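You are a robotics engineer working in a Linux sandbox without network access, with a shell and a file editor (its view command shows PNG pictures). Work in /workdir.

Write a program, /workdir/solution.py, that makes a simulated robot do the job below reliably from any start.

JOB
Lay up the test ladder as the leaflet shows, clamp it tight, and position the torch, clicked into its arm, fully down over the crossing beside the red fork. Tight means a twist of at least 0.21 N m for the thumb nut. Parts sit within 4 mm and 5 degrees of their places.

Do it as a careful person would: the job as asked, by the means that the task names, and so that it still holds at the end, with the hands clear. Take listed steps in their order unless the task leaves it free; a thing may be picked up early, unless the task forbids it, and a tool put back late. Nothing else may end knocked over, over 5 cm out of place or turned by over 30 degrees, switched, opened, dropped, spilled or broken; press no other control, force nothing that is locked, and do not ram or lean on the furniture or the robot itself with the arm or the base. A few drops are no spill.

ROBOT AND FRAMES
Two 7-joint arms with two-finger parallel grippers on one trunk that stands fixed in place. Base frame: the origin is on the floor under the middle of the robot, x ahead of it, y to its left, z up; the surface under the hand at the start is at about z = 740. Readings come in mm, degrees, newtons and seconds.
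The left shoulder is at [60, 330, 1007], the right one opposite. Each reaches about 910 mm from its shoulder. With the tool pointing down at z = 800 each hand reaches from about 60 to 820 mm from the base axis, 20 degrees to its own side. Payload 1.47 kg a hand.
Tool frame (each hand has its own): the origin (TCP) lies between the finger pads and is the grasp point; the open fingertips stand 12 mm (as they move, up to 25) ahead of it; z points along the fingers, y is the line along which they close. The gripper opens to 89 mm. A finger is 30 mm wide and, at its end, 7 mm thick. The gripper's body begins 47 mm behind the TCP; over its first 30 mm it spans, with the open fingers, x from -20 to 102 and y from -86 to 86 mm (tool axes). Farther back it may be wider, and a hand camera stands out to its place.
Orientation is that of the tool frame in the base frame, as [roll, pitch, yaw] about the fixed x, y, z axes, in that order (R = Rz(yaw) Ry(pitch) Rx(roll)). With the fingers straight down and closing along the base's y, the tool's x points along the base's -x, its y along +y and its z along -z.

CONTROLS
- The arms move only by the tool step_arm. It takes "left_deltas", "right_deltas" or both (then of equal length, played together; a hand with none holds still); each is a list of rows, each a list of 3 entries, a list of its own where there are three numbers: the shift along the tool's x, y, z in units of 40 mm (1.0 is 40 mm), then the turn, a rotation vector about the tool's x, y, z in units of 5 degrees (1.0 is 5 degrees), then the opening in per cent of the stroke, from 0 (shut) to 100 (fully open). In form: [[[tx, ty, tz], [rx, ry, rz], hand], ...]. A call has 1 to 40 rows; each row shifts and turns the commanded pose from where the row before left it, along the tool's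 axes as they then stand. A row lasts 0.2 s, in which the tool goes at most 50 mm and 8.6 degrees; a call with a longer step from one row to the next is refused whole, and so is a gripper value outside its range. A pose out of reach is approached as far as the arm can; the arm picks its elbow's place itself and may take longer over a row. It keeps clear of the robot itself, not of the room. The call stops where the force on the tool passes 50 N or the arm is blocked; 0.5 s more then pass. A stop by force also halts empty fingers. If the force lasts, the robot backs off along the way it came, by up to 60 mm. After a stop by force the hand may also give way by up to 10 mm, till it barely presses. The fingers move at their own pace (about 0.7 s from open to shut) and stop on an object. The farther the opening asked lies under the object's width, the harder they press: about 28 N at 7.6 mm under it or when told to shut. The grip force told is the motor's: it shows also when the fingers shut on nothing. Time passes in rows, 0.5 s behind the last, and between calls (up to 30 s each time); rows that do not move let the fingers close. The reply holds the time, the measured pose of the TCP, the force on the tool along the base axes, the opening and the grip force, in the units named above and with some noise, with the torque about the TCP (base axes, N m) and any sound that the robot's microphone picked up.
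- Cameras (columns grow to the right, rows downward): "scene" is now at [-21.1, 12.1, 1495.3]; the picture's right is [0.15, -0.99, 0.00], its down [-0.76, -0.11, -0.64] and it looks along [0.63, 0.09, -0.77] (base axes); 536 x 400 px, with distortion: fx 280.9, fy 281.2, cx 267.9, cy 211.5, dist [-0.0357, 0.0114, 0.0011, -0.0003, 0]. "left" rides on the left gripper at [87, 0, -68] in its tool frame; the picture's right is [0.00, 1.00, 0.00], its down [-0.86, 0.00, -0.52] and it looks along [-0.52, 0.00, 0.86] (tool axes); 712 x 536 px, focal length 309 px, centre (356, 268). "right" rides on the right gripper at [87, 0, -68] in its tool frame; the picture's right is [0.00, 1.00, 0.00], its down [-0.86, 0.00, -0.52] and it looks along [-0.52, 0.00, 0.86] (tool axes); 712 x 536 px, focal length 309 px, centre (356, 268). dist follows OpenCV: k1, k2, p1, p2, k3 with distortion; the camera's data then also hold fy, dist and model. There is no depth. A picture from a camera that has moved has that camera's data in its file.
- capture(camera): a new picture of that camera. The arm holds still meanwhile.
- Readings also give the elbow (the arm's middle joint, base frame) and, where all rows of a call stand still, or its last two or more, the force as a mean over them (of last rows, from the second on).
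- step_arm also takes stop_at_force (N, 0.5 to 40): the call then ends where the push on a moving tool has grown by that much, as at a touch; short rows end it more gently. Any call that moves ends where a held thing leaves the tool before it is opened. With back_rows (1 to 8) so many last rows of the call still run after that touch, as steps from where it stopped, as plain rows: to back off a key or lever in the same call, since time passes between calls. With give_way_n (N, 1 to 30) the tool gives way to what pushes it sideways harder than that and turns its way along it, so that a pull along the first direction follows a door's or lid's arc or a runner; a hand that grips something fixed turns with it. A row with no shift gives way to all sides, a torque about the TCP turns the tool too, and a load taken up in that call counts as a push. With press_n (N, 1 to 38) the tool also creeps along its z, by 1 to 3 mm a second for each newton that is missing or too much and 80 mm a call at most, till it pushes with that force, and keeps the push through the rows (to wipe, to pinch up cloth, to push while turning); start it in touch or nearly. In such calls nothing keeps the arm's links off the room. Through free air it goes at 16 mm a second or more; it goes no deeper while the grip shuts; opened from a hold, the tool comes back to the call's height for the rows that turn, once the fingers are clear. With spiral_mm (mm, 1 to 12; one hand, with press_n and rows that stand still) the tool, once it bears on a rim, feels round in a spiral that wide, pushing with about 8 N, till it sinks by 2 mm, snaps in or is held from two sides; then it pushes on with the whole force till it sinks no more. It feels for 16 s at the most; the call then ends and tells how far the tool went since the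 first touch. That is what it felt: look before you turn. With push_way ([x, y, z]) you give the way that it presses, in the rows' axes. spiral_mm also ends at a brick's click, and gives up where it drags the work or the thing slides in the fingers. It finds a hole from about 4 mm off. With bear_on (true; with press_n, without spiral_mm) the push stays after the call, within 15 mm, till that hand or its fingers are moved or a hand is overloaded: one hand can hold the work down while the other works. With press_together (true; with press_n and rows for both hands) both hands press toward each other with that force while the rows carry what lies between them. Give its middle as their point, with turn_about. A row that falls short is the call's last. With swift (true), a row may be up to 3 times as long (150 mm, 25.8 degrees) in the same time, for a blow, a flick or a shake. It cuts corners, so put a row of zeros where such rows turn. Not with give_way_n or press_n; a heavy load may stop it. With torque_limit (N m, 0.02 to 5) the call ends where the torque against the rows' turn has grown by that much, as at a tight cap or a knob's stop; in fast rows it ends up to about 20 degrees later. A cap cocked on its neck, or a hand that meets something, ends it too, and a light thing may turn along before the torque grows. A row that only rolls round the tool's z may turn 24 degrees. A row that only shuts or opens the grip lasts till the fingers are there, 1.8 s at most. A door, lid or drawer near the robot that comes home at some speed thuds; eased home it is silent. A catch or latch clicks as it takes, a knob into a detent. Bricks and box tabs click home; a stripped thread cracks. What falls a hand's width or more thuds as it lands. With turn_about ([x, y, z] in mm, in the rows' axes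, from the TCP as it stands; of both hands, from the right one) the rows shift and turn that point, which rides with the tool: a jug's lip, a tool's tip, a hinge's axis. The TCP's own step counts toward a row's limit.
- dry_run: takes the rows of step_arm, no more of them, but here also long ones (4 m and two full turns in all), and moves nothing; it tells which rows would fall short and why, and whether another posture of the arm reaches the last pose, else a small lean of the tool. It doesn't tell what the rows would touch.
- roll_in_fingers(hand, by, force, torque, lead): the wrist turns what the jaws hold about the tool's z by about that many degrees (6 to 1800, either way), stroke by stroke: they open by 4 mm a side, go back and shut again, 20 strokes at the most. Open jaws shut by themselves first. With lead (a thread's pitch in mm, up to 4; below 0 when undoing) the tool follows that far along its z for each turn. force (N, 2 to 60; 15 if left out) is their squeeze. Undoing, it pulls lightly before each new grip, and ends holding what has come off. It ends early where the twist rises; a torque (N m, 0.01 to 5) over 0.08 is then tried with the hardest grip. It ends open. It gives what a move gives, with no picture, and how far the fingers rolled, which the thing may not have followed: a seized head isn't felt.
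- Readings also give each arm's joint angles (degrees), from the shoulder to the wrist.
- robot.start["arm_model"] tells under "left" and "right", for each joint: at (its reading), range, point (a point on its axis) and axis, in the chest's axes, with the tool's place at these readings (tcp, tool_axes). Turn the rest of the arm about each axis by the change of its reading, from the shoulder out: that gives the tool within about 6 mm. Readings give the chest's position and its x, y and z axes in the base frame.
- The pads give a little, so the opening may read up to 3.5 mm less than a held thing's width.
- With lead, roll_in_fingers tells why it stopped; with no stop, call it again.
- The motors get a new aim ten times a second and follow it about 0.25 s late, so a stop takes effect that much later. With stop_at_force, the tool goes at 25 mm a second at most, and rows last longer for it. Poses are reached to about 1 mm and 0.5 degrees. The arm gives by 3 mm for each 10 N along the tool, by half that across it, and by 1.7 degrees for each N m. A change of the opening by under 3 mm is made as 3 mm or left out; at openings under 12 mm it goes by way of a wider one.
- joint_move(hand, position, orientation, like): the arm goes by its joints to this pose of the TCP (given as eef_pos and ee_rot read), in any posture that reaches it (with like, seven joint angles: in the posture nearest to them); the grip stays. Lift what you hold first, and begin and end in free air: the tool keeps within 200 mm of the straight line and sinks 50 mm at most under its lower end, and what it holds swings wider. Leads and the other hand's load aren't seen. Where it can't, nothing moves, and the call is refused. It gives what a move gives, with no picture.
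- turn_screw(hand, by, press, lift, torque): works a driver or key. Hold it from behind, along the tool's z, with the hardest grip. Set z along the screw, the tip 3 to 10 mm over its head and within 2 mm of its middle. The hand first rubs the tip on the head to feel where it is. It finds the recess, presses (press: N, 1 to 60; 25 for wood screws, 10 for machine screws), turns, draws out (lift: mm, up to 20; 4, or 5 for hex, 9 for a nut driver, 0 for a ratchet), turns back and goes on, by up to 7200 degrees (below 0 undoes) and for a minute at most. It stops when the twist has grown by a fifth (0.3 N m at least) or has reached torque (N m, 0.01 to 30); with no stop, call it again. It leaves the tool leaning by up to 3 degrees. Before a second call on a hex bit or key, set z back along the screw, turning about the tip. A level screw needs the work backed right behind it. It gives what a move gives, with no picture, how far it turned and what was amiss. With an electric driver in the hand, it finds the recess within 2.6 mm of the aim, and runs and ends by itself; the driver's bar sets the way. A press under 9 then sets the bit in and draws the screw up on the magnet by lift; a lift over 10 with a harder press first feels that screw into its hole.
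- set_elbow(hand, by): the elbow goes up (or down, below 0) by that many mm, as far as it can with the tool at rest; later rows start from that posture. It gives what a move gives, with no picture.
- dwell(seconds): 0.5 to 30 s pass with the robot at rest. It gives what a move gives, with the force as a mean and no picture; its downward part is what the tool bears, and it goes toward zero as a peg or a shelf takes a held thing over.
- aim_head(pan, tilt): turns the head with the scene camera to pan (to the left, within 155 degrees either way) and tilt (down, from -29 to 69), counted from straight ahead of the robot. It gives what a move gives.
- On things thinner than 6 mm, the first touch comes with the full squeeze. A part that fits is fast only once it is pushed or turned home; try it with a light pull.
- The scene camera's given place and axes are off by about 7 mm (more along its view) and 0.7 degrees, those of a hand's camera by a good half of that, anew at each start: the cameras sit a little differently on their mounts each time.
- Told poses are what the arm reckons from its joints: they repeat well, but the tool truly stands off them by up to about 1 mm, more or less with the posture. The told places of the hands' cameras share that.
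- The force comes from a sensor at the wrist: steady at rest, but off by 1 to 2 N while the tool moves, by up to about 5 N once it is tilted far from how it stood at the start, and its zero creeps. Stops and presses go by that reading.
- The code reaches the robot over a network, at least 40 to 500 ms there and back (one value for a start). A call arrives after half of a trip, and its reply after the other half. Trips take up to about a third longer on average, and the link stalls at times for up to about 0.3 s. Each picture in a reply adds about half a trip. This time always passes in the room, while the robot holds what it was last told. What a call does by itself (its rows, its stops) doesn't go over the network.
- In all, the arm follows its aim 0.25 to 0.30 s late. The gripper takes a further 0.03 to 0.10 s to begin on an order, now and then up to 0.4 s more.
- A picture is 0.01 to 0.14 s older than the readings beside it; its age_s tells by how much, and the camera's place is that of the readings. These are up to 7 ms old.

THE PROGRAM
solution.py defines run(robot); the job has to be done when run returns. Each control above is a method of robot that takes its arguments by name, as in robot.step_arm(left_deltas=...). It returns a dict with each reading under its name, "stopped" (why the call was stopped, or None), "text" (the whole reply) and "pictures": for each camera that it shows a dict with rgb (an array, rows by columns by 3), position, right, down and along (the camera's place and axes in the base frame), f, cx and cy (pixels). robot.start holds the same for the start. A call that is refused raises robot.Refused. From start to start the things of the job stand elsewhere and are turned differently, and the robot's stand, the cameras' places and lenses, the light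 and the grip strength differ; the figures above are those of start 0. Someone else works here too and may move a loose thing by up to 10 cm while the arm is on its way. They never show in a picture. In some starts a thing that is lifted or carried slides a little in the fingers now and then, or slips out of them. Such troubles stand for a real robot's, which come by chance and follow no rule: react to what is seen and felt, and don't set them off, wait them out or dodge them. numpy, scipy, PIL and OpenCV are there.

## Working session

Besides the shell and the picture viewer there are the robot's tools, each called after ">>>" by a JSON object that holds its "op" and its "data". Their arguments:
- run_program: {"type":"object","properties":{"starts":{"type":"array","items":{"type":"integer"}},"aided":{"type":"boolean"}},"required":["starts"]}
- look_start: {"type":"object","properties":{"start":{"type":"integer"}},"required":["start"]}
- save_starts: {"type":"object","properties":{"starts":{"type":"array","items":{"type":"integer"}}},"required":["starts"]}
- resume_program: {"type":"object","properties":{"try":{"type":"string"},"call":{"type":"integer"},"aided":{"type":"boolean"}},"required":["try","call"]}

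Start 0 reads:
time: 0.0
left_eef_pos: [450.3, 108.4, 1023.1]
left_ee_rot: [180.0, 0.0, 180.0]
left_ft_force: [0.0, 0.0, 0.0]
left_ft_torque: [0.0, 0.0, 0.0]
left_finger_gap: 88.8
left_finger_force: 0.1
left_joint angles: [32.7, -5.7, -2.9, 114.0, -0.3, 71.7, -150.1]
left_elbow: [80.9, 320.2, 1303.9]
right_eef_pos: [396.5, -239.3, 1113.1]
right_ee_rot: [-180.0, 0.2, 179.9]
right_ft_force: [0.0, 0.0, 0.0]
right_ft_torque: [0.0, 0.0, 0.0]
right_finger_gap: 88.8
right_finger_force: 0.0
right_joint angles: [77.6, -37.8, -41.6, 115.3, -24.2, 94.3, -139.4]
right_elbow: [62.1, -483.1, 1262.8]
chest position: [0.0, 0.0, 1007.2]
chest axes: [[1.0, -0.0004, 0.0], [0.0004, 1.0, 0.0], [0.0, 0.0, 1.0]]
head pan, tilt: [8.5, 50.5]
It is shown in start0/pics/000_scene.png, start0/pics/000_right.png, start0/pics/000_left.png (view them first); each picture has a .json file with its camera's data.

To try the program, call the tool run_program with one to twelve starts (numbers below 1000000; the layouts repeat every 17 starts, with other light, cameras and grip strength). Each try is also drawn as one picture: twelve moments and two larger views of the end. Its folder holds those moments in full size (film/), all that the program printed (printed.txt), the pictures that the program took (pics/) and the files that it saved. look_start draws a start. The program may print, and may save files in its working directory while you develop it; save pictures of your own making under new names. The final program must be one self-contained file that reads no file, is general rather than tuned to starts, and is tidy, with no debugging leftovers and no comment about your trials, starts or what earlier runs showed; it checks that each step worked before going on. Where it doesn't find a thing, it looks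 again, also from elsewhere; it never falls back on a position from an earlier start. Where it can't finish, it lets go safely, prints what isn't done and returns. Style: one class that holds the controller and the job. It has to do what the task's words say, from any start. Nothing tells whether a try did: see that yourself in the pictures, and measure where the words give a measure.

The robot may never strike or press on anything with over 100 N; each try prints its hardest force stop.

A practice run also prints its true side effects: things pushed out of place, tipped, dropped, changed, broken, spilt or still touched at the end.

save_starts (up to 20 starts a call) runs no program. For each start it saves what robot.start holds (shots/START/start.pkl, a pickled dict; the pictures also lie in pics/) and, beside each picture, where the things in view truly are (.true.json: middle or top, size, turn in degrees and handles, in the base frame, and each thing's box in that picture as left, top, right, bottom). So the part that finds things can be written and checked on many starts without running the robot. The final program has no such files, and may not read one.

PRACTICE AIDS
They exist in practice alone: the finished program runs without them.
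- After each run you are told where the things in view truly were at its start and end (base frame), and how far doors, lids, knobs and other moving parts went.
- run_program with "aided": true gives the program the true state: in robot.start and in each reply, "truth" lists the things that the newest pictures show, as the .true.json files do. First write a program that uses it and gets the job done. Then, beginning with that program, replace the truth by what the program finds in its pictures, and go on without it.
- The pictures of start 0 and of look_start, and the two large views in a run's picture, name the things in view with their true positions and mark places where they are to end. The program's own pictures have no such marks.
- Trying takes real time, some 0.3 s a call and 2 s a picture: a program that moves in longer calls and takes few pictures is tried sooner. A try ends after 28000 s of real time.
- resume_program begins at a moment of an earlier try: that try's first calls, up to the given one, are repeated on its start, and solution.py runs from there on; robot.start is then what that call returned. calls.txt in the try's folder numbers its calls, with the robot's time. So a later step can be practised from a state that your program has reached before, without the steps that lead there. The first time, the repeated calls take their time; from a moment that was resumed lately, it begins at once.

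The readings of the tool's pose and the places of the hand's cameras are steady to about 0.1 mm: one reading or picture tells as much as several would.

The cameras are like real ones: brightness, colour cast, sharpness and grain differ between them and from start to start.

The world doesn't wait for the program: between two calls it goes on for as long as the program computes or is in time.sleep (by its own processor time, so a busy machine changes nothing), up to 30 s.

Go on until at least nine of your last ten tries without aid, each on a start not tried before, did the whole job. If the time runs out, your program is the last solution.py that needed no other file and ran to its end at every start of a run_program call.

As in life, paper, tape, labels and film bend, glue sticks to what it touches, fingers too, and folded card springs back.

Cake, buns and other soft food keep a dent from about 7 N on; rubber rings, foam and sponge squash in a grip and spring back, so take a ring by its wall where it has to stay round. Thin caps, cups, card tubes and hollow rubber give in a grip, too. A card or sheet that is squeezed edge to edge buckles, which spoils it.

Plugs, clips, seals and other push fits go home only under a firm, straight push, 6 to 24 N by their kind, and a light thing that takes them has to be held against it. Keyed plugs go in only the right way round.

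```bash
cd /workdir; ls -laR . | head -50; cat start0/pics/*.json
```

```text
.:
total 16
drwxr-xr-x  4 agent agent 4096 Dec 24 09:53 .
drwxr-xr-x 22 root  root  4096 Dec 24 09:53 ..
drwxr-xr-x  2 agent agent 4096 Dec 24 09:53 pics
drwxr-xr-x  3 agent agent 4096 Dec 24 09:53 start0

./pics:
total 8
drwxr-xr-x 2 agent agent 4096 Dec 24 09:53 .
drwxr-xr-x 4 agent agent 4096 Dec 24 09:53 ..

./start0:
total 12
drwxr-xr-x 3 agent agent 4096 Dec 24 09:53 .
drwxr-xr-x 4 agent agent 4096 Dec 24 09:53 ..
drwxr-xr-x 2 agent agent 4096 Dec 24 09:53 pics

./start0/pics:
total 1304
drwxr-xr-x 2 agent agent   4096 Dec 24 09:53 .
drwxr-xr-x 3 agent agent   4096 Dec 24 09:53 ..
-rw-r--r-- 1 agent agent    193 Jan  1  1970 000_left.json
-rw-r--r-- 1 agent agent 531312 Jan  1  1970 000_left.png
-rw-r--r-- 1 agent agent    193 Jan  1  1970 000_right.json
-rw-r--r-- 1 agent agent 483498 Jan  1  1970 000_right.png
-rw-r--r-- 1 agent agent    273 Jan  1  1970 000_scene.json
-rw-r--r-- 1 agent agent 292623 Jan  1  1970 000_scene.png
{"position": [363.5, 108.8, 1091.1], "right": [-0.0006, 1.0, 0.0011], "down": [0.8559, -0.0001, 0.5171], "along": [0.5171, 0.0012, -0.8559], "f": 309.3, "cx": 356.0, "cy": 268.0, "age_s": 0.04}{"position": [310.3, -238.8, 1181.0], "right": [0.0003, 1.0, 0.001], "down": [0.8546, -0.0008, 0.5193], "along": [0.5193, 0.0007, -0.8546], "f": 309.3, "cx": 356.0, "cy": 268.0, "age_s": 0.045}{"position": [-21.1, 12.1, 1495.3], "right": [0.147, -0.9891, 0.0], "down": [-0.7627, -0.1133, -0.6367], "along": [0.6298, 0.0936, -0.7711], "f": 280.9, "cx": 267.9, "cy": 211.5, "fy": 281.2, "dist": [-0.0357, 0.0114, 0.0011, -0.0003, 0], "model": "radial", "age_s": 0.039}
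```

View /workdir/start0/pics/000_scene.png

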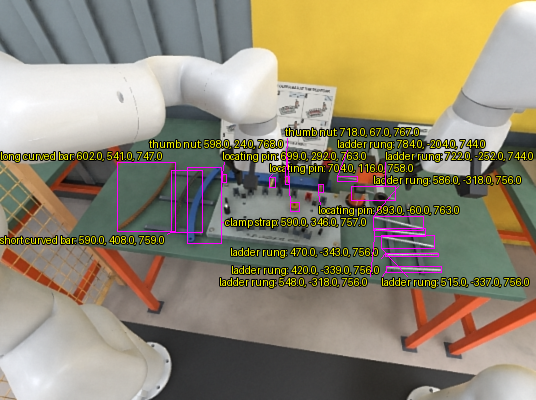

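View /workdir/start0/pics/000_right.png

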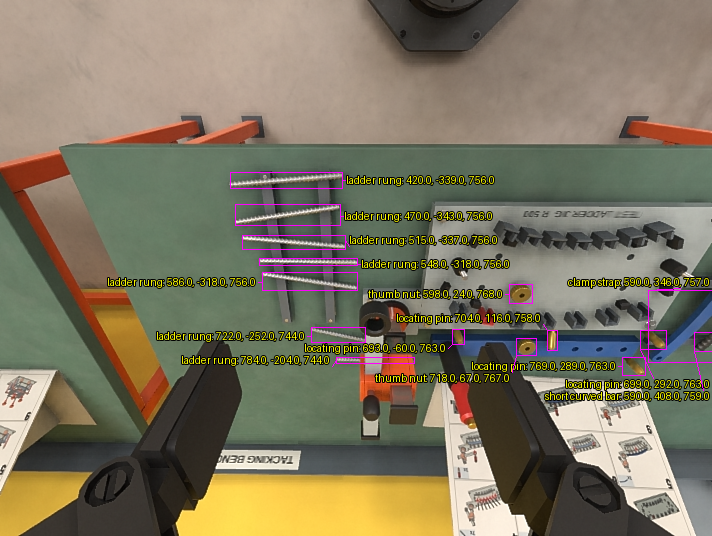

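View /workdir/start0/pics/000_left.png

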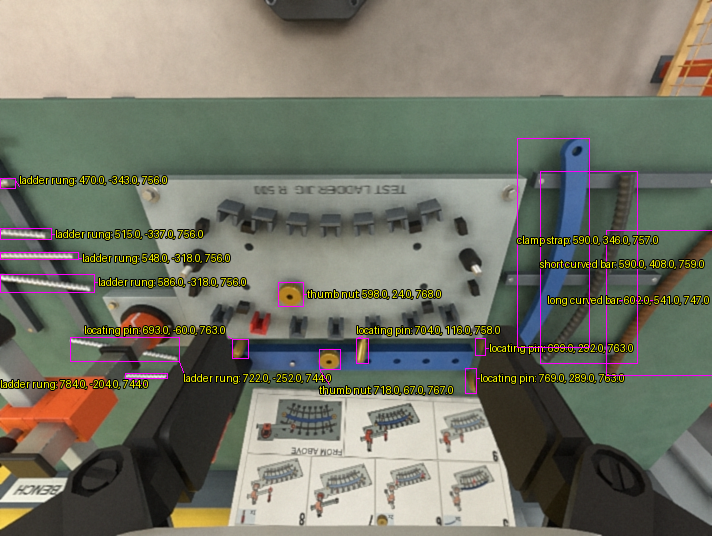

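>>> {"op": "save_starts", "data": {"starts": [0,1,2,3,4,5,6,7,8,9,10,11,12,13,14,15,16]}}

```text
shots/0: start.pkl, pics/000_scene.true.json, pics/000_right.true.json, pics/000_left.true.json
shots/1: start.pkl, pics/000_scene.true.json, pics/000_right.true.json, pics/000_left.true.json
shots/2: start.pkl, pics/000_scene.true.json, pics/000_right.true.json, pics/000_left.true.json
shots/3: start.pkl, pics/000_scene.true.json, pics/000_right.true.json, pics/000_left.true.json
shots/4: start.pkl, pics/000_scene.true.json, pics/000_right.true.json, pics/000_left.true.json
shots/5: start.pkl, pics/000_scene.true.json, pics/000_right.true.json, pics/000_left.true.json
shots/6: start.pkl, pics/000_scene.true.json, pics/000_right.true.json, pics/000_left.true.json
shots/7: start.pkl, pics/000_scene.true.json, pics/000_right.true.json, pics/000_left.true.json
shots/8: start.pkl, pics/000_scene.true.json, pics/000_right.true.json, pics/000_left.true.json
shots/9: start.pkl, pics/000_scene.true.json, pics/000_right.true.json, pics/000_left.true.json
shots/10: start.pkl, pics/000_scene.true.json, pics/000_right.true.json, pics/000_left.true.json
shots/11: start.pkl, pics/000_scene.true.json, pics/000_right.true.json, pics/000_left.true.json
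shots/12: start.pkl, pics/000_scene.true.json, pics/000_right.true.json, pics/000_left.true.json
shots/13: start.pkl, pics/000_scene.true.json, pics/000_right.true.json, pics/000_left.true.json
shots/14: start.pkl, pics/000_scene.true.json, pics/000_right.true.json, pics/000_left.true.json
shots/15: start.pkl, pics/000_scene.true.json, pics/000_right.true.json, pics/000_left.true.json
shots/16: start.pkl, pics/000_scene.true.json, pics/000_right.true.json, pics/000_left.true.json
```

```bash
cd /workdir; ls -R shots | head -40; ls pics | head; nproc; free -g; python3 -c "import cv2,scipy,numpy;print(cv2.__version__,scipy.__version__,numpy.__version__)"; pip list 2>/dev/null
```

```text
shots:
0
1
10
11
12
13
14
15
16
2
3
4
5
6
7
8
9

shots/0:
pics
start.pkl

shots/0/pics:
000_left.json
000_left.png
000_left.true.json
000_right.json
000_right.png
000_right.true.json
000_scene.json
000_scene.png
000_scene.true.json

shots/1:
pics
start.pkl

shots/1/pics:
000_left.json
2
               total        used        free      shared  buff/cache   available
Mem:               3           0           3           0           0           3
Swap:              0           0           0
4.12.0 1.16.1 2.3.5
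```

```bash
cd /workdir; for c in scene left right; do echo $c; cat shots/0/pics/000_$c.true.json; echo; done; python3 -c "
import pickle
d=pickle.load(open('shots/0/start.pkl','rb'))
for k,v in d.items():
    if k=='pictures':
        for c,p in v.items(): print(c,{a:(b if a!='rgb' else b.shape) for a,b in p.items()})
    else: print(k,v)
"
```

```text
scene
{"time_s": 0.0, "things": [{"name": "locating pin", "centre": [704.0, 116.0, 758.0], "size": [14.0, 14.0, 46.0], "yaw": -125.0, "tilt": 49, "foot_top_z": [735.0, 780.0], "box": [269, 177, 275, 187]}, {"name": "locating pin", "centre": [769.0, 289.0, 763.0], "size": [14.0, 14.0, 46.0], "yaw": 152.0, "tilt": 0, "foot_top_z": [740.0, 786.0]}, {"name": "locating pin", "centre": [699.0, 292.0, 763.0], "size": [14.0, 14.0, 46.0], "yaw": -24.0, "tilt": 0, "foot_top_z": [740.0, 786.0], "box": [222, 174, 226, 182]}, {"name": "locating pin", "centre": [693.0, -60.0, 763.0], "size": [14.0, 14.0, 46.0], "yaw": 153.0, "tilt": 0, "foot_top_z": [740.0, 786.0], "box": [318, 184, 323, 192]}, {"name": "long curved bar", "centre": [602.0, 541.0, 747.0], "size": [346.0, 44.0, 14.0], "yaw": 169.0, "tilt": 0, "foot_top_z": [740.0, 754.0], "box": [117, 162, 175, 231]}, {"name": "short curved bar", "centre": [590.0, 408.0, 759.0], "size": [285.0, 38.0, 14.0], "yaw": 0.0, "tilt": 0, "foot_top_z": [752.0, 766.0], "box": [171, 170, 202, 232]}, {"name": "ladder rung", "centre": [420.0, -339.0, 756.0], "size": [8.0, 155.0, 8.0], "yaw": 5.0, "tilt": 0, "foot_top_z": [752.0, 760.0], "box": [386, 266, 441, 272]}, {"name": "ladder rung", "centre": [470.0, -343.0, 756.0], "size": [8.0, 155.0, 8.0], "yaw": 9.0, "tilt": 0, "foot_top_z": [752.0, 760.0], "box": [385, 253, 438, 256]}, {"name": "ladder rung", "centre": [515.0, -337.0, 756.0], "size": [8.0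, 155.0, 8.0], "yaw": -5.0, "tilt": 0, "foot_top_z": [752.0, 760.0], "box": [381, 235, 434, 248]}, {"name": "ladder rung", "centre": [548.0, -318.0, 756.0], "size": [8.0, 155.0, 8.0], "yaw": -1.0, "tilt": 0, "foot_top_z": [752.0, 760.0], "box": [374, 228, 425, 236]}, {"name": "ladder rung", "centre": [586.0, -318.0, 756.0], "size": [8.0, 155.0, 8.0], "yaw": -10.0, "tilt": 0, "foot_top_z": [752.0, 760.0], "box": [373, 216, 423, 230]}, {"name": "ladder rung", "centre": [722.0, -252.0, 744.0], "size": [8.0, 155.0, 8.0], "yaw": -15.0, "tilt": 0, "foot_top_z": [740.0, 748.0], "box": [351, 186, 395, 200]}, {"name": "ladder rung", "centre": [784.0, -204.0, 744.0], "size": [8.0, 155.0, 8.0], "yaw": -2.0, "tilt": 0, "foot_top_z": [740.0, 748.0], "box": [337, 176, 357, 181]}, {"name": "clamp strap", "centre": [590.0, 346.0, 757.0], "size": [349.0, 53.0, 10.0], "yaw": 0.0, "tilt": 0, "foot_top_z": [752.0, 762.0], "box": [187, 167, 221, 243]}, {"name": "thumb nut", "centre": [598.0, 24.0, 768.0], "size": [29.0, 28.0, 17.0], "yaw": 118.0, "tilt": 0, "foot_top_z": [760.0, 777.0], "box": [290, 202, 299, 211]}, {"name": "thumb nut", "centre": [718.0, 67.0, 767.0], "size": [29.0, 28.0, 17.0], "yaw": 43.0, "tilt": 5, "foot_top_z": [757.0, 777.0], "box": [285, 176, 289, 184]}]}
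left
{"time_s": 0.0, "things": [{"name": "locating pin", "centre": [704.0, 116.0, 758.0], "size": [14.0, 14.0, 46.0], "yaw": -125.0, "tilt": 49, "foot_top_z": [735.0, 780.0], "box": [356, 338, 368, 363]}, {"name": "locating pin", "centre": [769.0, 289.0, 763.0], "size": [14.0, 14.0, 46.0], "yaw": 152.0, "tilt": 0, "foot_top_z": [740.0, 786.0], "box": [465, 368, 476, 393]}, {"name": "locating pin", "centre": [699.0, 292.0, 763.0], "size": [14.0, 14.0, 46.0], "yaw": -24.0, "tilt": 0, "foot_top_z": [740.0, 786.0], "box": [475, 338, 485, 355]}, {"name": "locating pin", "centre": [693.0, -60.0, 763.0], "size": [14.0, 14.0, 46.0], "yaw": 153.0, "tilt": 0, "foot_top_z": [740.0, 786.0], "box": [232, 339, 248, 358]}, {"name": "long curved bar", "centre": [602.0, 541.0, 747.0], "size": [346.0, 44.0, 14.0], "yaw": 169.0, "tilt": 0, "foot_top_z": [740.0, 754.0], "box": [606, 230, 712, 375]}, {"name": "short curved bar", "centre": [590.0, 408.0, 759.0], "size": [285.0, 38.0, 14.0], "yaw": 0.0, "tilt": 0, "foot_top_z": [752.0, 766.0], "box": [540, 171, 637, 363]}, {"name": "ladder rung", "centre": [420.0, -339.0, 756.0], "size": [8.0, 155.0, 8.0], "yaw": 5.0, "tilt": 0, "foot_top_z": [752.0, 760.0]}, {"name": "ladder rung", "centre": [470.0, -343.0, 756.0], "size": [8.0, 155.0, 8.0], "yaw": 9.0, "tilt": 0, "foot_top_z": [752.0, 760.0], "box": [0, 178, 15, 188]}, {"name": "ladder rung", "centre": [515.0, -337.0, 756.0], "size": [8.0, 155.0, 8.0], "yaw": -5.0, "tilt": 0, "foot_top_z": [752.0, 760.0], "box": [0, 228, 51, 239]}, {"name": "ladder rung", "centre": [548.0, -318.0, 756.0], "size": [8.0, 155.0, 8.0], "yaw": -1.0, "tilt": 0, "foot_top_z": [752.0, 760.0], "box": [0, 252, 78, 259]}, {"name": "ladder rung", "centre": [586.0, -318.0, 756.0], "size": [8.0, 155.0, 8.0], "yaw": -10.0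, "tilt": 0, "foot_top_z": [752.0, 760.0], "box": [0, 274, 94, 292]}, {"name": "ladder rung", "centre": [722.0, -252.0, 744.0], "size": [8.0, 155.0, 8.0], "yaw": -15.0, "tilt": 0, "foot_top_z": [740.0, 748.0], "box": [70, 337, 179, 361]}, {"name": "ladder rung", "centre": [784.0, -204.0, 744.0], "size": [8.0, 155.0, 8.0], "yaw": -2.0, "tilt": 0, "foot_top_z": [740.0, 748.0], "box": [125, 373, 167, 378]}, {"name": "clamp strap", "centre": [590.0, 346.0, 757.0], "size": [349.0, 53.0, 10.0], "yaw": 0.0, "tilt": 0, "foot_top_z": [752.0, 762.0], "box": [517, 138, 589, 347]}, {"name": "thumb nut", "centre": [598.0, 24.0, 768.0], "size": [29.0, 28.0, 17.0], "yaw": 118.0, "tilt": 0, "foot_top_z": [760.0, 777.0], "box": [278, 282, 303, 306]}, {"name": "thumb nut", "centre": [718.0, 67.0, 767.0], "size": [29.0, 28.0, 17.0], "yaw": 43.0, "tilt": 5, "foot_top_z": [757.0, 777.0], "box": [319, 349, 340, 369]}]}
right
{"time_s": 0.0, "things": [{"name": "locating pin", "centre": [704.0, 116.0, 758.0], "size": [14.0, 14.0, 46.0], "yaw": -125.0, "tilt": 49, "foot_top_z": [735.0, 780.0], "box": [547, 330, 557, 350]}, {"name": "locating pin", "centre": [769.0, 289.0, 763.0], "size": [14.0, 14.0, 46.0], "yaw": 152.0, "tilt": 0, "foot_top_z": [740.0, 786.0], "box": [622, 357, 645, 375]}, {"name": "locating pin", "centre": [699.0, 292.0, 763.0], "size": [14.0, 14.0, 46.0], "yaw": -24.0, "tilt": 0, "foot_top_z": [740.0, 786.0], "box": [640, 330, 666, 349]}, {"name": "locating pin", "centre": [693.0, -60.0, 763.0], "size": [14.0, 14.0, 46.0], "yaw": 153.0, "tilt": 0, "foot_top_z": [740.0, 786.0], "box": [452, 329, 464, 344]}, {"name": "long curved bar", "centre": [602.0, 541.0, 747.0], "size": [346.0, 44.0, 14.0], "yaw": 169.0, "tilt": 0, "foot_top_z": [740.0, 754.0]}, {"name": "short curved bar",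 "centre": [590.0, 408.0, 759.0], "size": [285.0, 38.0, 14.0], "yaw": 0.0, "tilt": 0, "foot_top_z": [752.0, 766.0], "box": [694, 332, 712, 351]}, {"name": "ladder rung", "centre": [420.0, -339.0, 756.0], "size": [8.0, 155.0, 8.0], "yaw": 5.0, "tilt": 0, "foot_top_z": [752.0, 760.0], "box": [230, 172, 342, 188]}, {"name": "ladder rung", "centre": [470.0, -343.0, 756.0], "size": [8.0, 155.0, 8.0], "yaw": 9.0, "tilt": 0, "foot_top_z": [752.0, 760.0], "box": [235, 204, 340, 225]}, {"name": "ladder rung", "centre": [515.0, -337.0, 756.0], "size": [8.0, 155.0, 8.0], "yaw": -5.0, "tilt": 0, "foot_top_z": [752.0, 760.0], "box": [242, 235, 345, 249]}, {"name": "ladder rung", "centre": [548.0, -318.0, 756.0], "size": [8.0, 155.0, 8.0], "yaw": -1.0, "tilt": 0, "foot_top_z": [752.0, 760.0], "box": [259, 258, 357, 265]}, {"name": "ladder rung", "centre": [586.0, -318.0, 756.0], "size": [8.0, 155.0, 8.0], "yaw": -10.0, "tilt": 0, "foot_top_z": [752.0, 760.0], "box": [262, 272, 357, 290]}, {"name": "ladder rung", "centre": [722.0, -252.0, 744.0], "size": [8.0, 155.0, 8.0], "yaw": -15.0, "tilt": 0, "foot_top_z": [740.0, 748.0], "box": [311, 327, 365, 342]}, {"name": "ladder rung", "centre": [784.0, -204.0, 744.0], "size": [8.0, 155.0, 8.0], "yaw": -2.0, "tilt": 0, "foot_top_z": [740.0, 748.0], "box": [336, 357, 414, 363]}, {"name": "clamp strap", "centre": [590.0, 346.0, 757.0], "size": [349.0, 53.0, 10.0], "yaw": 0.0, "tilt": 0, "foot_top_z": [752.0, 762.0], "box": [648, 290, 712, 362]}, {"name": "thumb nut", "centre": [598.0, 24.0, 768.0], "size": [29.0, 28.0, 17.0], "yaw": 118.0, "tilt": 0, "foot_top_z": [760.0, 777.0], "box": [509, 284, 532, 303]}, {"name": "thumb nut", "centre": [718.0, 67.0, 767.0], "size": [29.0, 28.0, 17.0], "yaw": 43.0, "tilt": 5, "foot_top_z": [757.0, 777.0],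 "box": [516, 338, 536, 355]}]}
stopped None
text time: 0.0
left_eef_pos: [450.3, 108.4, 1023.1]
left_ee_rot: [180.0, 0.0, 180.0]
left_ft_force: [0.0, 0.0, 0.0]
left_ft_torque: [0.0, 0.0, 0.0]
left_finger_gap: 88.8
left_finger_force: 0.1
left_joint angles: [32.7, -5.7, -2.9, 114.0, -0.3, 71.7, -150.1]
left_elbow: [80.9, 320.2, 1303.9]
right_eef_pos: [396.5, -239.3, 1113.1]
right_ee_rot: [-180.0, 0.2, 179.9]
right_ft_force: [0.0, 0.0, 0.0]
right_ft_torque: [0.0, 0.0, 0.0]
right_finger_gap: 88.8
right_finger_force: 0.0
right_joint angles: [77.6, -37.8, -41.6, 115.3, -24.2, 94.3, -139.4]
right_elbow: [62.1, -483.1, 1262.8]
chest position: [0.0, 0.0, 1007.2]
chest axes: [[1.0, -0.0004, 0.0], [0.0004, 1.0, 0.0], [0.0, 0.0, 1.0]]
head pan, tilt: [8.5, 50.5]
time 0.0
left_eef_pos [450.3, 108.4, 1023.1]
left_ee_rot [180.0, 0.0, 180.0]
left_ft_force [0.0, 0.0, 0.0]
left_ft_torque [0.0, 0.0, 0.0]
left_finger_gap 88.8
left_finger_force 0.1
left_joint angles [32.7, -5.7, -2.9, 114.0, -0.3, 71.7, -150.1]
left_elbow [80.9, 320.2, 1303.9]
right_eef_pos [396.5, -239.3, 1113.1]
right_ee_rot [-180.0, 0.2, 179.9]
right_ft_force [0.0, 0.0, 0.0]
right_ft_torque [0.0, 0.0, 0.0]
right_finger_gap 88.8
right_finger_force 0.0
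right_joint angles [77.6, -37.8, -41.6, 115.3, -24.2, 94.3, -139.4]
right_elbow [62.1, -483.1, 1262.8]
chest position [0.0, 0.0, 1007.2]
chest axes [[1.0, -0.0004, 0.0], [0.0004, 1.0, 0.0], [0.0, 0.0, 1.0]]
head pan, tilt [8.5, 50.5]
scene {'position': array([ -21.1,   12.1, 1495.3]), 'right': array([ 0.147 , -0.9891,  0.    ]), 'down': array([-0.7627, -0.1133, -0.6367]), 'along': array([ 0.6298,  0.0936, -0.7711]), 'f': 280.9, 'cx': 267.9, 'cy': 211.5, 'fy': 281.2, 'dist': array([-0.0357,  0.0114,  0.0011, -0.0003,  0.    ]), 'model': 'radial', 'age_s': 0.039, 'rgb': (400, 536, 3)}
right {'position': array([ 310.3, -238.8, 1181. ]), 'right': array([3.e-04, 1.e+00, 1.e-03]), 'down': array([ 8.546e-01, -8.000e-04,  5.193e-01]), 'along': array([ 5.193e-01,  7.000e-04, -8.546e-01]), 'f': 309.3, 'cx': 356.0, 'cy': 268.0, 'age_s': 0.045, 'rgb': (536, 712, 3)}
left {'position': array([ 363.5,  108.8, 1091.1]), 'right': array([-6.0e-04,  1.0e+00,  1.1e-03]), 'down': array([ 8.559e-01, -1.000e-04,  5.171e-01]), 'along': array([ 0.5171,  0.0012, -0.8559]), 'f': 309.3, 'cx': 356.0, 'cy': 268.0, 'age_s': 0.04, 'rgb': (536, 712, 3)}
arm_model {'left': {'at': [32.67, -5.72, -2.92, 113.99, -0.31, 71.73, -150.15], 'range': [[-175.0, 175.0], [-116.0, 118.0], [-175.0, 175.0], [-3.0, 181.0], [-175.0, 175.0], [-95.0, 178.0], [-175.0, 175.0]], 'point': [[60.0, 330.0, 0.0], [60.0, 330.0, 0.0], [35.4, 345.8, 291.5], [80.8, 319.9, 296.8], [384.1, 146.2, 262.9], [384.1, 146.2, 262.9], [450.0, 108.4, 165.9]], 'axis': [[0.0, 0.0, -1.0], [0.5398, 0.8418, 0.0], [0.0839, -0.0538, -0.995], [0.4964, 0.8681, -0.0051], [-0.8235, 0.4727, 0.3136], [0.4979, 0.8673, 0.0001], [0.0001, -0.0001, 1.0]], 'slides': [False, False, False, False, False, False, False], 'tcp': [450.0, 108.4, 16.1], 'tool_axes': [[-1.0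, 0.0001, 0.0001], [0.0001, 1.0, 0.0001], [-0.0001, 0.0001, -1.0]]}, 'right': {'at': [77.56, -37.82, -41.61, 115.26, -24.2, 94.31, -139.45], 'range': [[-175.0, 175.0], [-116.0, 118.0], [-175.0, 175.0], [-3.0, 181.0], [-175.0, 175.0], [-95.0, 178.0], [-175.0, 175.0]], 'point': [[60.0, -330.0, 0.0], [60.0, -330.0, 0.0], [21.3, -505.4, 231.5], [62.0, -482.7, 255.5], [338.0, -288.4, 352.6], [338.0, -288.4, 352.6], [396.1, -239.1, 255.8]], 'axis': [[0.0, 0.0, 1.0], [-0.9765, 0.2154, 0.0], [-0.1321, -0.5988, 0.79], [-0.6171, 0.6734, 0.4072], [0.7579, 0.6477, 0.0775], [-0.6496, 0.7603, -0.0016], [0.0028, 0.0002, -1.0]], 'slides': [False, False, False, False, False, False, False], 'tcp': [396.5, -239.0, 106.0], 'tool_axes': [[-1.0, 0.0007, -0.0028], [0.0007, 1.0, 0.0002], [0.0028, 0.0002, -1.0]]}}
```

View /workdir/shots/0/pics/000_left.png

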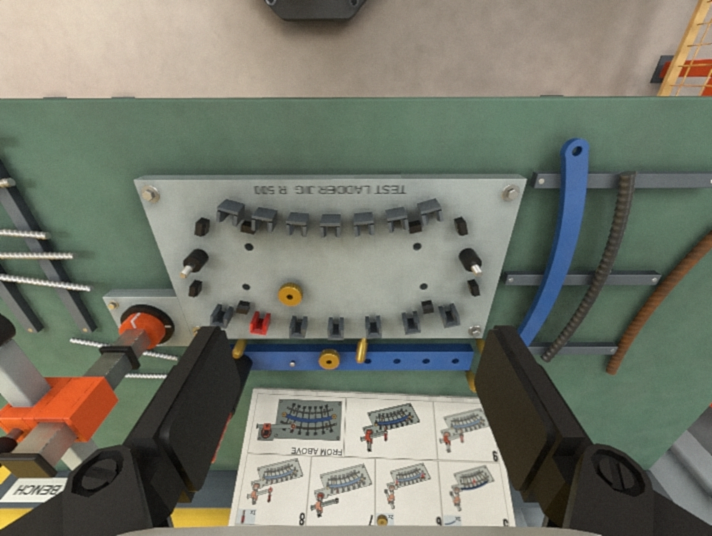

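```bash
cd /workdir; mkdir -p v; cat > mont.py <<'E'
import sys,cv2,numpy as np
def mont(files,out,cols=3,scale=1.0,labels=None):
    ims=[cv2.imread(f) if isinstance(f,str) else f for f in files]
    h=max(i.shape[0] for i in ims);w=max(i.shape[1] for i in ims)
    rows=(len(ims)+cols-1)//cols
    M=np.zeros((rows*h,cols*w,3),np.uint8)
    for k,i in enumerate(ims):
        i=i.copy()
        if labels: cv2.putText(i,str(labels[k]),(5,20),0,0.7,(0,255,255),2)
        M[k//cols*h:k//cols*h+i.shape[0],k%cols*w:k%cols*w+i.shape[1]]=i
    if scale!=1: M=cv2.resize(M,None,fx=scale,fy=scale,interpolation=cv2.INTER_AREA if scale<1 else cv2.INTER_CUBIC)
    cv2.imwrite(out,M)
if __name__=='__main__':
    mont(sys.argv[4:],sys.argv[1],int(sys.argv[2]),float(sys.argv[3]),labels=[f.split('/')[-1][:10] for f in sys.argv[4:]])
E
python3 -c "
from mont import *
mont([f'shots/{i}/pics/000_scene.png' for i in range(0,9)],'v/a.png',3,1,list(range(9)))
mont([f'shots/{i}/pics/000_scene.png' for i in range(9,17)],'v/b.png',3,1,list(range(9,17)))
"
```

```text
(no output)
```

View /workdir/v/a.png

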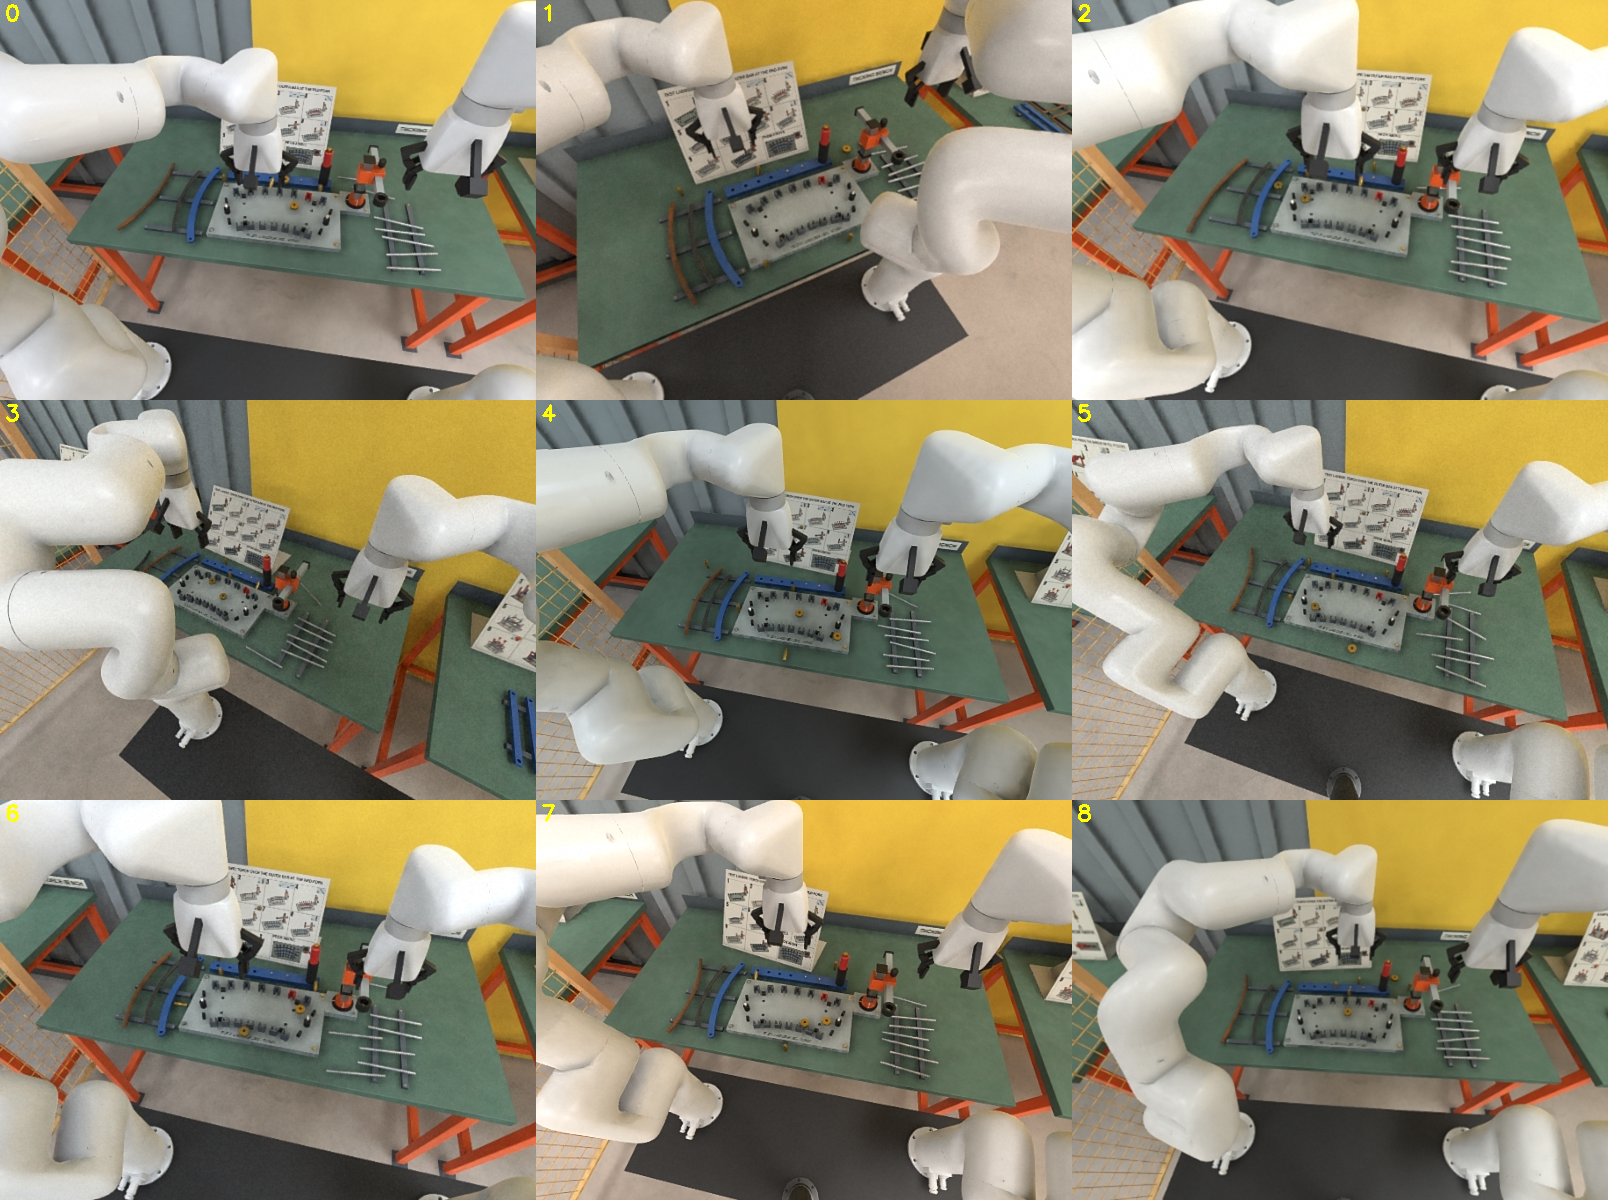

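View /workdir/v/b.png

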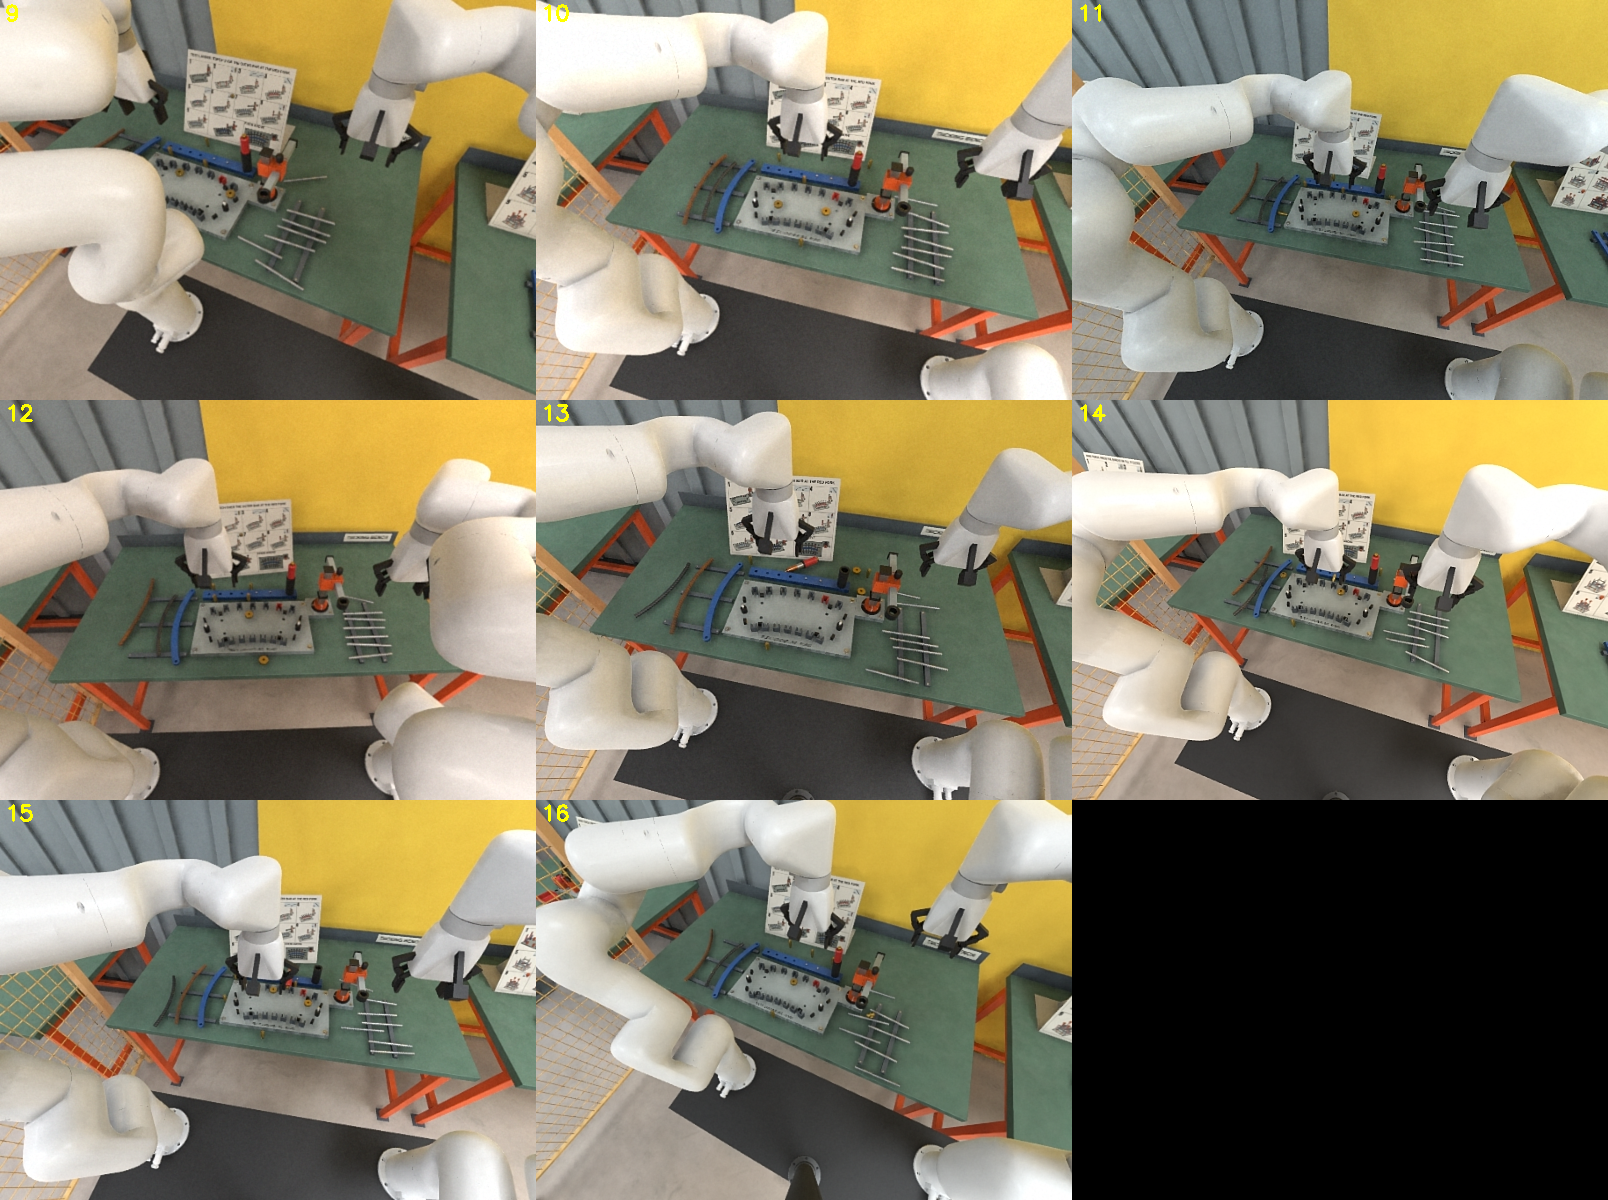

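```bash
cd /workdir; python3 -c "
import json,pickle
for s in range(17):
    seen={}
    for c in ['scene','left','right']:
        for t in json.load(open(f'shots/{s}/pics/000_{c}.true.json'))['things']:
            seen[(t['name'],tuple(t['centre']))]=t
    d=pickle.load(open(f'shots/{s}/start.pkl','rb'))
    print('==',s,d['left_eef_pos'],d['right_eef_pos'],d['left_ee_rot'], d['chest position'])
    by={}
    for (n,c),t in sorted(seen.items()):
        by.setdefault(n,[]).append('(%d,%d,%d y%d t%d)'%(*c,t['yaw'],t['tilt']))
    for n,v in by.items(): print('  ',n[:12],' '.join(v))
"
```

```text
== 0 [450.3, 108.4, 1023.1] [396.5, -239.3, 1113.1] [180.0, 0.0, 180.0] [0.0, 0.0, 1007.2]
   clamp strap (590,346,757 y0 t0)
   ladder rung (420,-339,756 y5 t0) (470,-343,756 y9 t0) (515,-337,756 y-5 t0) (548,-318,756 y-1 t0) (586,-318,756 y-10 t0) (722,-252,744 y-15 t0) (784,-204,744 y-2 t0)
   locating pin (693,-60,763 y153 t0) (699,292,763 y-24 t0) (704,116,758 y-125 t49) (769,289,763 y152 t0)
   long curved  (602,541,747 y169 t0)
   short curved (590,408,759 y0 t0)
   thumb nut (598,24,768 y118 t0) (718,67,767 y43 t5)
== 1 [457.7, -72.2, 1022.4] [357.2, -531.9, 1095.9] [-180.0, 0.1, -180.0] [-0.0, 0.1, 1006.9]
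   clamp strap (390,46,757 y0 t0)
   ladder rung (220,-561,754 y2 t7) (264,-606,756 y-4 t0) (306,-618,756 y-6 t0) (352,-612,756 y-6 t0) (384,-628,756 y0 t0) (422,-624,756 y-1 t0) (492,-627,744 y-8 t0)
   locating pin (225,-308,763 y-133 t0) (246,-55,763 y103 t0) (575,-145,763 y56 t0) (594,119,763 y53 t0)
   long curved  (390,165,759 y0 t0)
   short curved (390,108,759 y0 t0)
   thumb nut (554,-479,748 y167 t0) (555,-551,748 y120 t0)
== 2 [372.6, 122.1, 1101.0] [436.1, -154.3, 1057.3] [-179.7, 0.1, -179.9] [-0.1, -0.1, 1006.9]
   clamp strap (540,396,757 y0 t0)
   ladder rung (376,-275,756 y-3 t0) (416,-282,756 y4 t0) (457,-298,756 y-2 t0) (497,-300,756 y-2 t0) (540,-284,756 y3 t0) (578,-276,756 y1 t0) (700,-170,744 y12 t0)
   locating pin (653,292,763 y61 t0) (655,100,758 y-57 t49) (714,312,763 y24 t0) (739,66,763 y-93 t0)
   long curved  (516,580,752 y-10 t12)
   short curved (540,458,759 y0 t0)
   thumb nut (535,264,768 y70 t0) (587,380,748 y65 t0)
== 3 [372.2, 523.3, 1112.4] [390.0, 35.5, 1069.9] [-180.0, 0.0, -180.0] [-0.0, 0.1, 1007.1]
   clamp strap (490,847,757 y0 t0)
   ladder rung (322,265,752 y-6 t6) (379,147,756 y3 t0) (411,147,756 y-4 t0) (447,158,756 y3 t0) (491,155,756 y-3 t0) (527,156,756 y-4 t0) (685,243,744 y-32 t0)
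   locating pin (597,598,763 y-54 t0) (605,460,758 y-123 t49) (650,356,763 y-100 t0) (669,675,763 y-57 t0)
   long curved  (490,965,759 y0 t0)
   short curved (429,1047,747 y-170 t0)
   thumb nut (472,545,768 y123 t0) (522,641,768 y53 t0)
== 4 [430.8, 168.9, 1074.2] [371.8, -123.2, 1097.9] [180.0, 0.0, 179.9] [-0.1, -0.2, 1007.0]
   clamp strap (490,396,757 y0 t0)
   ladder rung (336,-286,756 y6 t0) (370,-274,756 y2 t0) (411,-300,756 y-7 t0) (449,-282,756 y2 t0) (481,-258,756 y-2 t0) (529,-302,756 y5 t0) (643,-272,744 y-26 t0)
   locating pin (315,132,747 y91 t90) (460,349,763 y-115 t0) (600,164,763 y84 t0) (673,574,763 y43 t0)
   long curved  (490,515,759 y0 t0)
   short curved (490,458,759 y0 t0)
   thumb nut (401,-36,768 y136 t0) (475,114,768 y104 t0)
== 5 [471.2, 251.4, 1008.9] [423.4, -187.0, 1018.1] [179.9, 0.1, -180.0] [-0.2, -0.1, 1007.0]
   clamp strap (440,396,757 y0 t0)
   ladder rung (273,-277,756 y-9 t0) (326,-259,756 y3 t0) (359,-305,756 y1 t0) (397,-204,753 y4 t7) (455,-289,756 y-20 t0) (547,-275,744 y-7 t0) (606,-243,744 y20 t0)
   locating pin (400,350,763 y-169 t0) (542,224,763 y-91 t0) (595,346,763 y-165 t0) (614,22,763 y-180 t0)
   long curved  (456,578,756 y-165 t9)
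   short curved (440,458,759 y0 t0)
   thumb nut (271,76,748 y68 t0) (386,246,768 y-112 t0)
== 6 [339.4, 195.5, 1112.4] [445.4, -124.0, 1022.8] [180.0, 0.0, 179.9] [-0.1, 0.2, 1006.9]
   clamp strap (540,446,757 y0 t0)
   ladder rung (373,-135,752 y4 t6) (406,-216,756 y-1 t0) (460,-219,756 y4 t0) (498,-129,751 y1 t5) (531,-243,756 y-3 t0) (580,-247,756 y-1 t0) (723,-210,744 y-5 t0)
   locating pin (500,426,747 y2 t90) (648,335,763 y81 t0) (655,10,758 y-22 t49) (719,369,763 y-41 t0)
   long curved  (540,565,759 y0 t0)
   short curved (540,508,759 y0 t0)
   thumb nut (426,191,768 y166 t0) (542,45,768 y73 t0)
== 7 [441.7, 138.4, 1065.3] [394.2, -241.5, 1071.0] [-180.0, 0.0, 180.0] [0.0, -0.0, 1007.1]
   clamp strap (440,396,757 y0 t0)
   ladder rung (279,-259,756 y-8 t0) (325,-290,756 y-4 t0) (366,-264,756 y-5 t0) (398,-264,756 y-1 t0) (436,-288,756 y4 t0) (476,-297,756 y5 t0) (561,-276,744 y-10 t0)
   locating pin (275,123,763 y-82 t0) (555,308,758 y-122 t49) (595,-157,763 y175 t0) (664,8,763 y178 t0)
   long curved  (430,532,759 y-175 t0)
   short curved (440,458,759 y0 t0)
   thumb nut (375,79,768 y-143 t0) (395,7,768 y46 t0)
== 8 [540.6, 2.6, 1016.5] [374.5, -273.1, 1102.4] [180.0, 0.0, -180.0] [-0.0, 0.0, 1007.1]
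   clamp strap (490,296,757 y0 t0)
   ladder rung (341,-394,756 y1 t0) (372,-373,756 y1 t0) (412,-382,756 y8 t0) (453,-390,756 y0 t0) (494,-377,756 y-1 t0) (533,-383,756 y1 t0) (663,-390,744 y23 t0)
   locating pin (600,17,763 y33 t0) (635,75,765 y-90 t0) (649,-233,763 y124 t0) (669,-22,763 y-120 t0)
   long curved  (523,465,754 y-178 t25)
   short curved (490,358,759 y0 t0)
   thumb nut (498,19,768 y71 t0) (709,-178,748 y-82 t0)
== 9 [376.4, 518.5, 1095.8] [462.4, 16.2, 1071.4] [-180.0, 0.0, -180.0] [0.2, -0.1, 1007.0]
   clamp strap (440,797,757 y0 t0)
   ladder rung (262,130,753 y-9 t7) (319,216,752 y-8 t6) (363,138,756 y2 t0) (406,115,756 y0 t0) (434,110,756 y-1 t0) (477,109,756 y2 t0) (632,176,744 y30 t0)
   locating pin (547,529,763 y4 t0) (555,687,763 y-100 t0) (591,284,763 y-126 t0) (652,584,763 y-77 t0)
   long curved  (446,1023,747 y155 t0)
   short curved (407,874,757 y-2 t23)
   thumb nut (452,377,768 y45 t0) (469,586,768 y98 t0)
== 10 [446.5, 121.6, 1047.7] [413.2, -283.9, 1071.3] [180.0, 0.0, -180.0] [-0.0, -0.0, 1006.9]
   clamp strap (490,396,757 y0 t0)
   ladder rung (326,-256,756 y-2 t0) (372,-258,756 y-7 t0) (408,-284,756 y0 t0) (444,-292,756 y-5 t0) (489,-282,756 y6 t0) (538,-287,756 y-11 t0) (619,-257,744 y-2 t0)
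   locating pin (343,105,763 y-24 t0) (599,156,763 y153 t0) (698,284,763 y-173 t0) (746,-76,763 y25 t0)
   long curved  (490,515,759 y0 t0)
   short curved (490,458,759 y0 t0)
   thumb nut (464,216,768 y151 t0) (474,50,768 y-155 t0)
== 11 [445.5, 124.8, 1057.1] [348.1, -179.1, 1107.5] [-180.0, 0.0, 180.0] [0.0, -0.0, 1007.0]
   clamp strap (590,398,757 y0 t0)
   ladder rung (420,-281,756 y2 t0) (459,-286,756 y-2 t0) (497,-258,756 y6 t0) (549,-258,756 y-6 t0) (593,-282,756 y1 t0) (656,-298,756 y0 t0) (702,-291,744 y-10 t0)
   locating pin (524,373,747 y-5 t90) (695,140,763 y-23 t0) (702,324,763 y-120 t0) (777,203,763 y107 t0)
   long curved  (651,596,747 y-174 t0)
   short curved (590,458,759 y0 t0)
   thumb nut (567,61,768 y166 t0) (712,-86,753 y74 t45)
== 12 [448.6, 115.7, 1048.5] [388.5, -341.0, 1068.2] [-180.0, 0.0, 180.0] [0.0, -0.0, 1007.1]
   clamp strap (540,297,757 y0 t0)
   ladder rung (381,-369,756 y5 t0) (425,-377,756 y-4 t0) (458,-378,756 y0 t0) (498,-379,756 y-1 t0) (538,-394,756 y-4 t0) (567,-394,756 y1 t0) (658,-387,744 y161 t180)
   locating pin (653,181,763 y94 t0) (654,48,763 y145 t0) (714,38,763 y81 t0) (715,193,763 y-136 t0)
   long curved  (623,474,754 y175 t23)
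   short curved (540,358,759 y0 t0)
   thumb nut (378,-7,748 y-32 t0) (559,44,768 y94 t0)
== 13 [434.3, 160.0, 1043.9] [454.3, -258.0, 1021.2] [180.0, 0.0, 179.9] [-0.1, 0.0, 1007.0]
   clamp strap (440,396,757 y0 t0)
   ladder rung (269,-209,753 y-8 t7) (325,-301,756 y-3 t0) (369,-287,756 y2 t0) (396,-278,756 y0 t0) (420,-252,756 y1 t0) (556,-302,744 y3 t0) (599,-235,744 y-4 t0)
   locating pin (285,180,763 y-80 t0) (632,346,763 y85 t0) (640,-27,763 y133 t0) (656,-115,763 y113 t0)
   long curved  (440,515,759 y0 t0)
   short curved (441,616,747 y165 t0)
   thumb nut (572,-95,748 y-106 t0) (673,-70,748 y15 t0)
== 14 [422.0, 190.3, 1015.5] [378.9, -99.2, 1072.2] [-180.0, 0.0, 179.9] [0.1, 0.3, 1007.1]
   clamp strap (540,497,757 y0 t0)
   ladder rung (372,-183,756 y-13 t0) (428,-108,753 y0 t7) (459,-93,752 y-1 t6) (499,-177,756 y-5 t0) (535,-173,756 y0 t0) (572,-178,756 y0 t0) (741,-89,744 y-3 t0)
   locating pin (381,321,763 y70 t0) (655,246,758 y22 t49) (739,274,763 y-167 t0) (750,53,763 y138 t0)
   long curved  (617,618,756 y178 t25)
   short curved (490,555,759 y-180 t0)
   thumb nut (577,190,768 y-157 t0) (619,478,748 y-76 t180)
== 15 [379.8, 97.1, 1063.6] [383.0, -259.9, 1112.6] [-179.9, 0.1, 179.8] [0.1, -0.2, 1007.1]
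   clamp strap (591,369,757 y0 t0)
   ladder rung (425,-354,756 y5 t0) (460,-352,756 y1 t0) (510,-257,753 y-1 t7) (545,-334,756 y4 t0) (590,-323,756 y6 t0) (661,-331,756 y-3 t0) (754,-253,744 y-19 t0)
   locating pin (419,112,763 y107 t0) (567,297,763 y76 t0) (694,16,763 y46 t0) (704,286,763 y-176 t0)
   long curved  (590,465,759 y0 t0)
   short curved (540,546,747 y-171 t0)
   thumb nut (591,-44,768 y-96 t0) (640,105,768 y-106 t0)
== 16 [407.6, 220.2, 1081.0] [498.1, -85.5, 1097.1] [-180.0, 0.0, -179.9] [0.2, 0.0, 1006.9]
   clamp strap (440,596,757 y0 t0)
   ladder rung (245,-105,744 y-180 t180) (322,-73,756 y-4 t0) (359,-4,753 y-1 t7) (408,-100,756 y-1 t0) (439,-12,754 y3 t7) (472,-85,756 y-7 t0) (582,-7,744 y2 t0)
   locating pin (298,322,763 y136 t0) (648,215,763 y-42 t0) (655,318,763 y60 t0) (668,438,763 y1 t0)
   long curved  (451,788,753 y-160 t14)
   short curved (440,658,759 y0 t0)
   thumb nut (458,-18,754 y132 t57) (465,317,768 y-114 t0)
```

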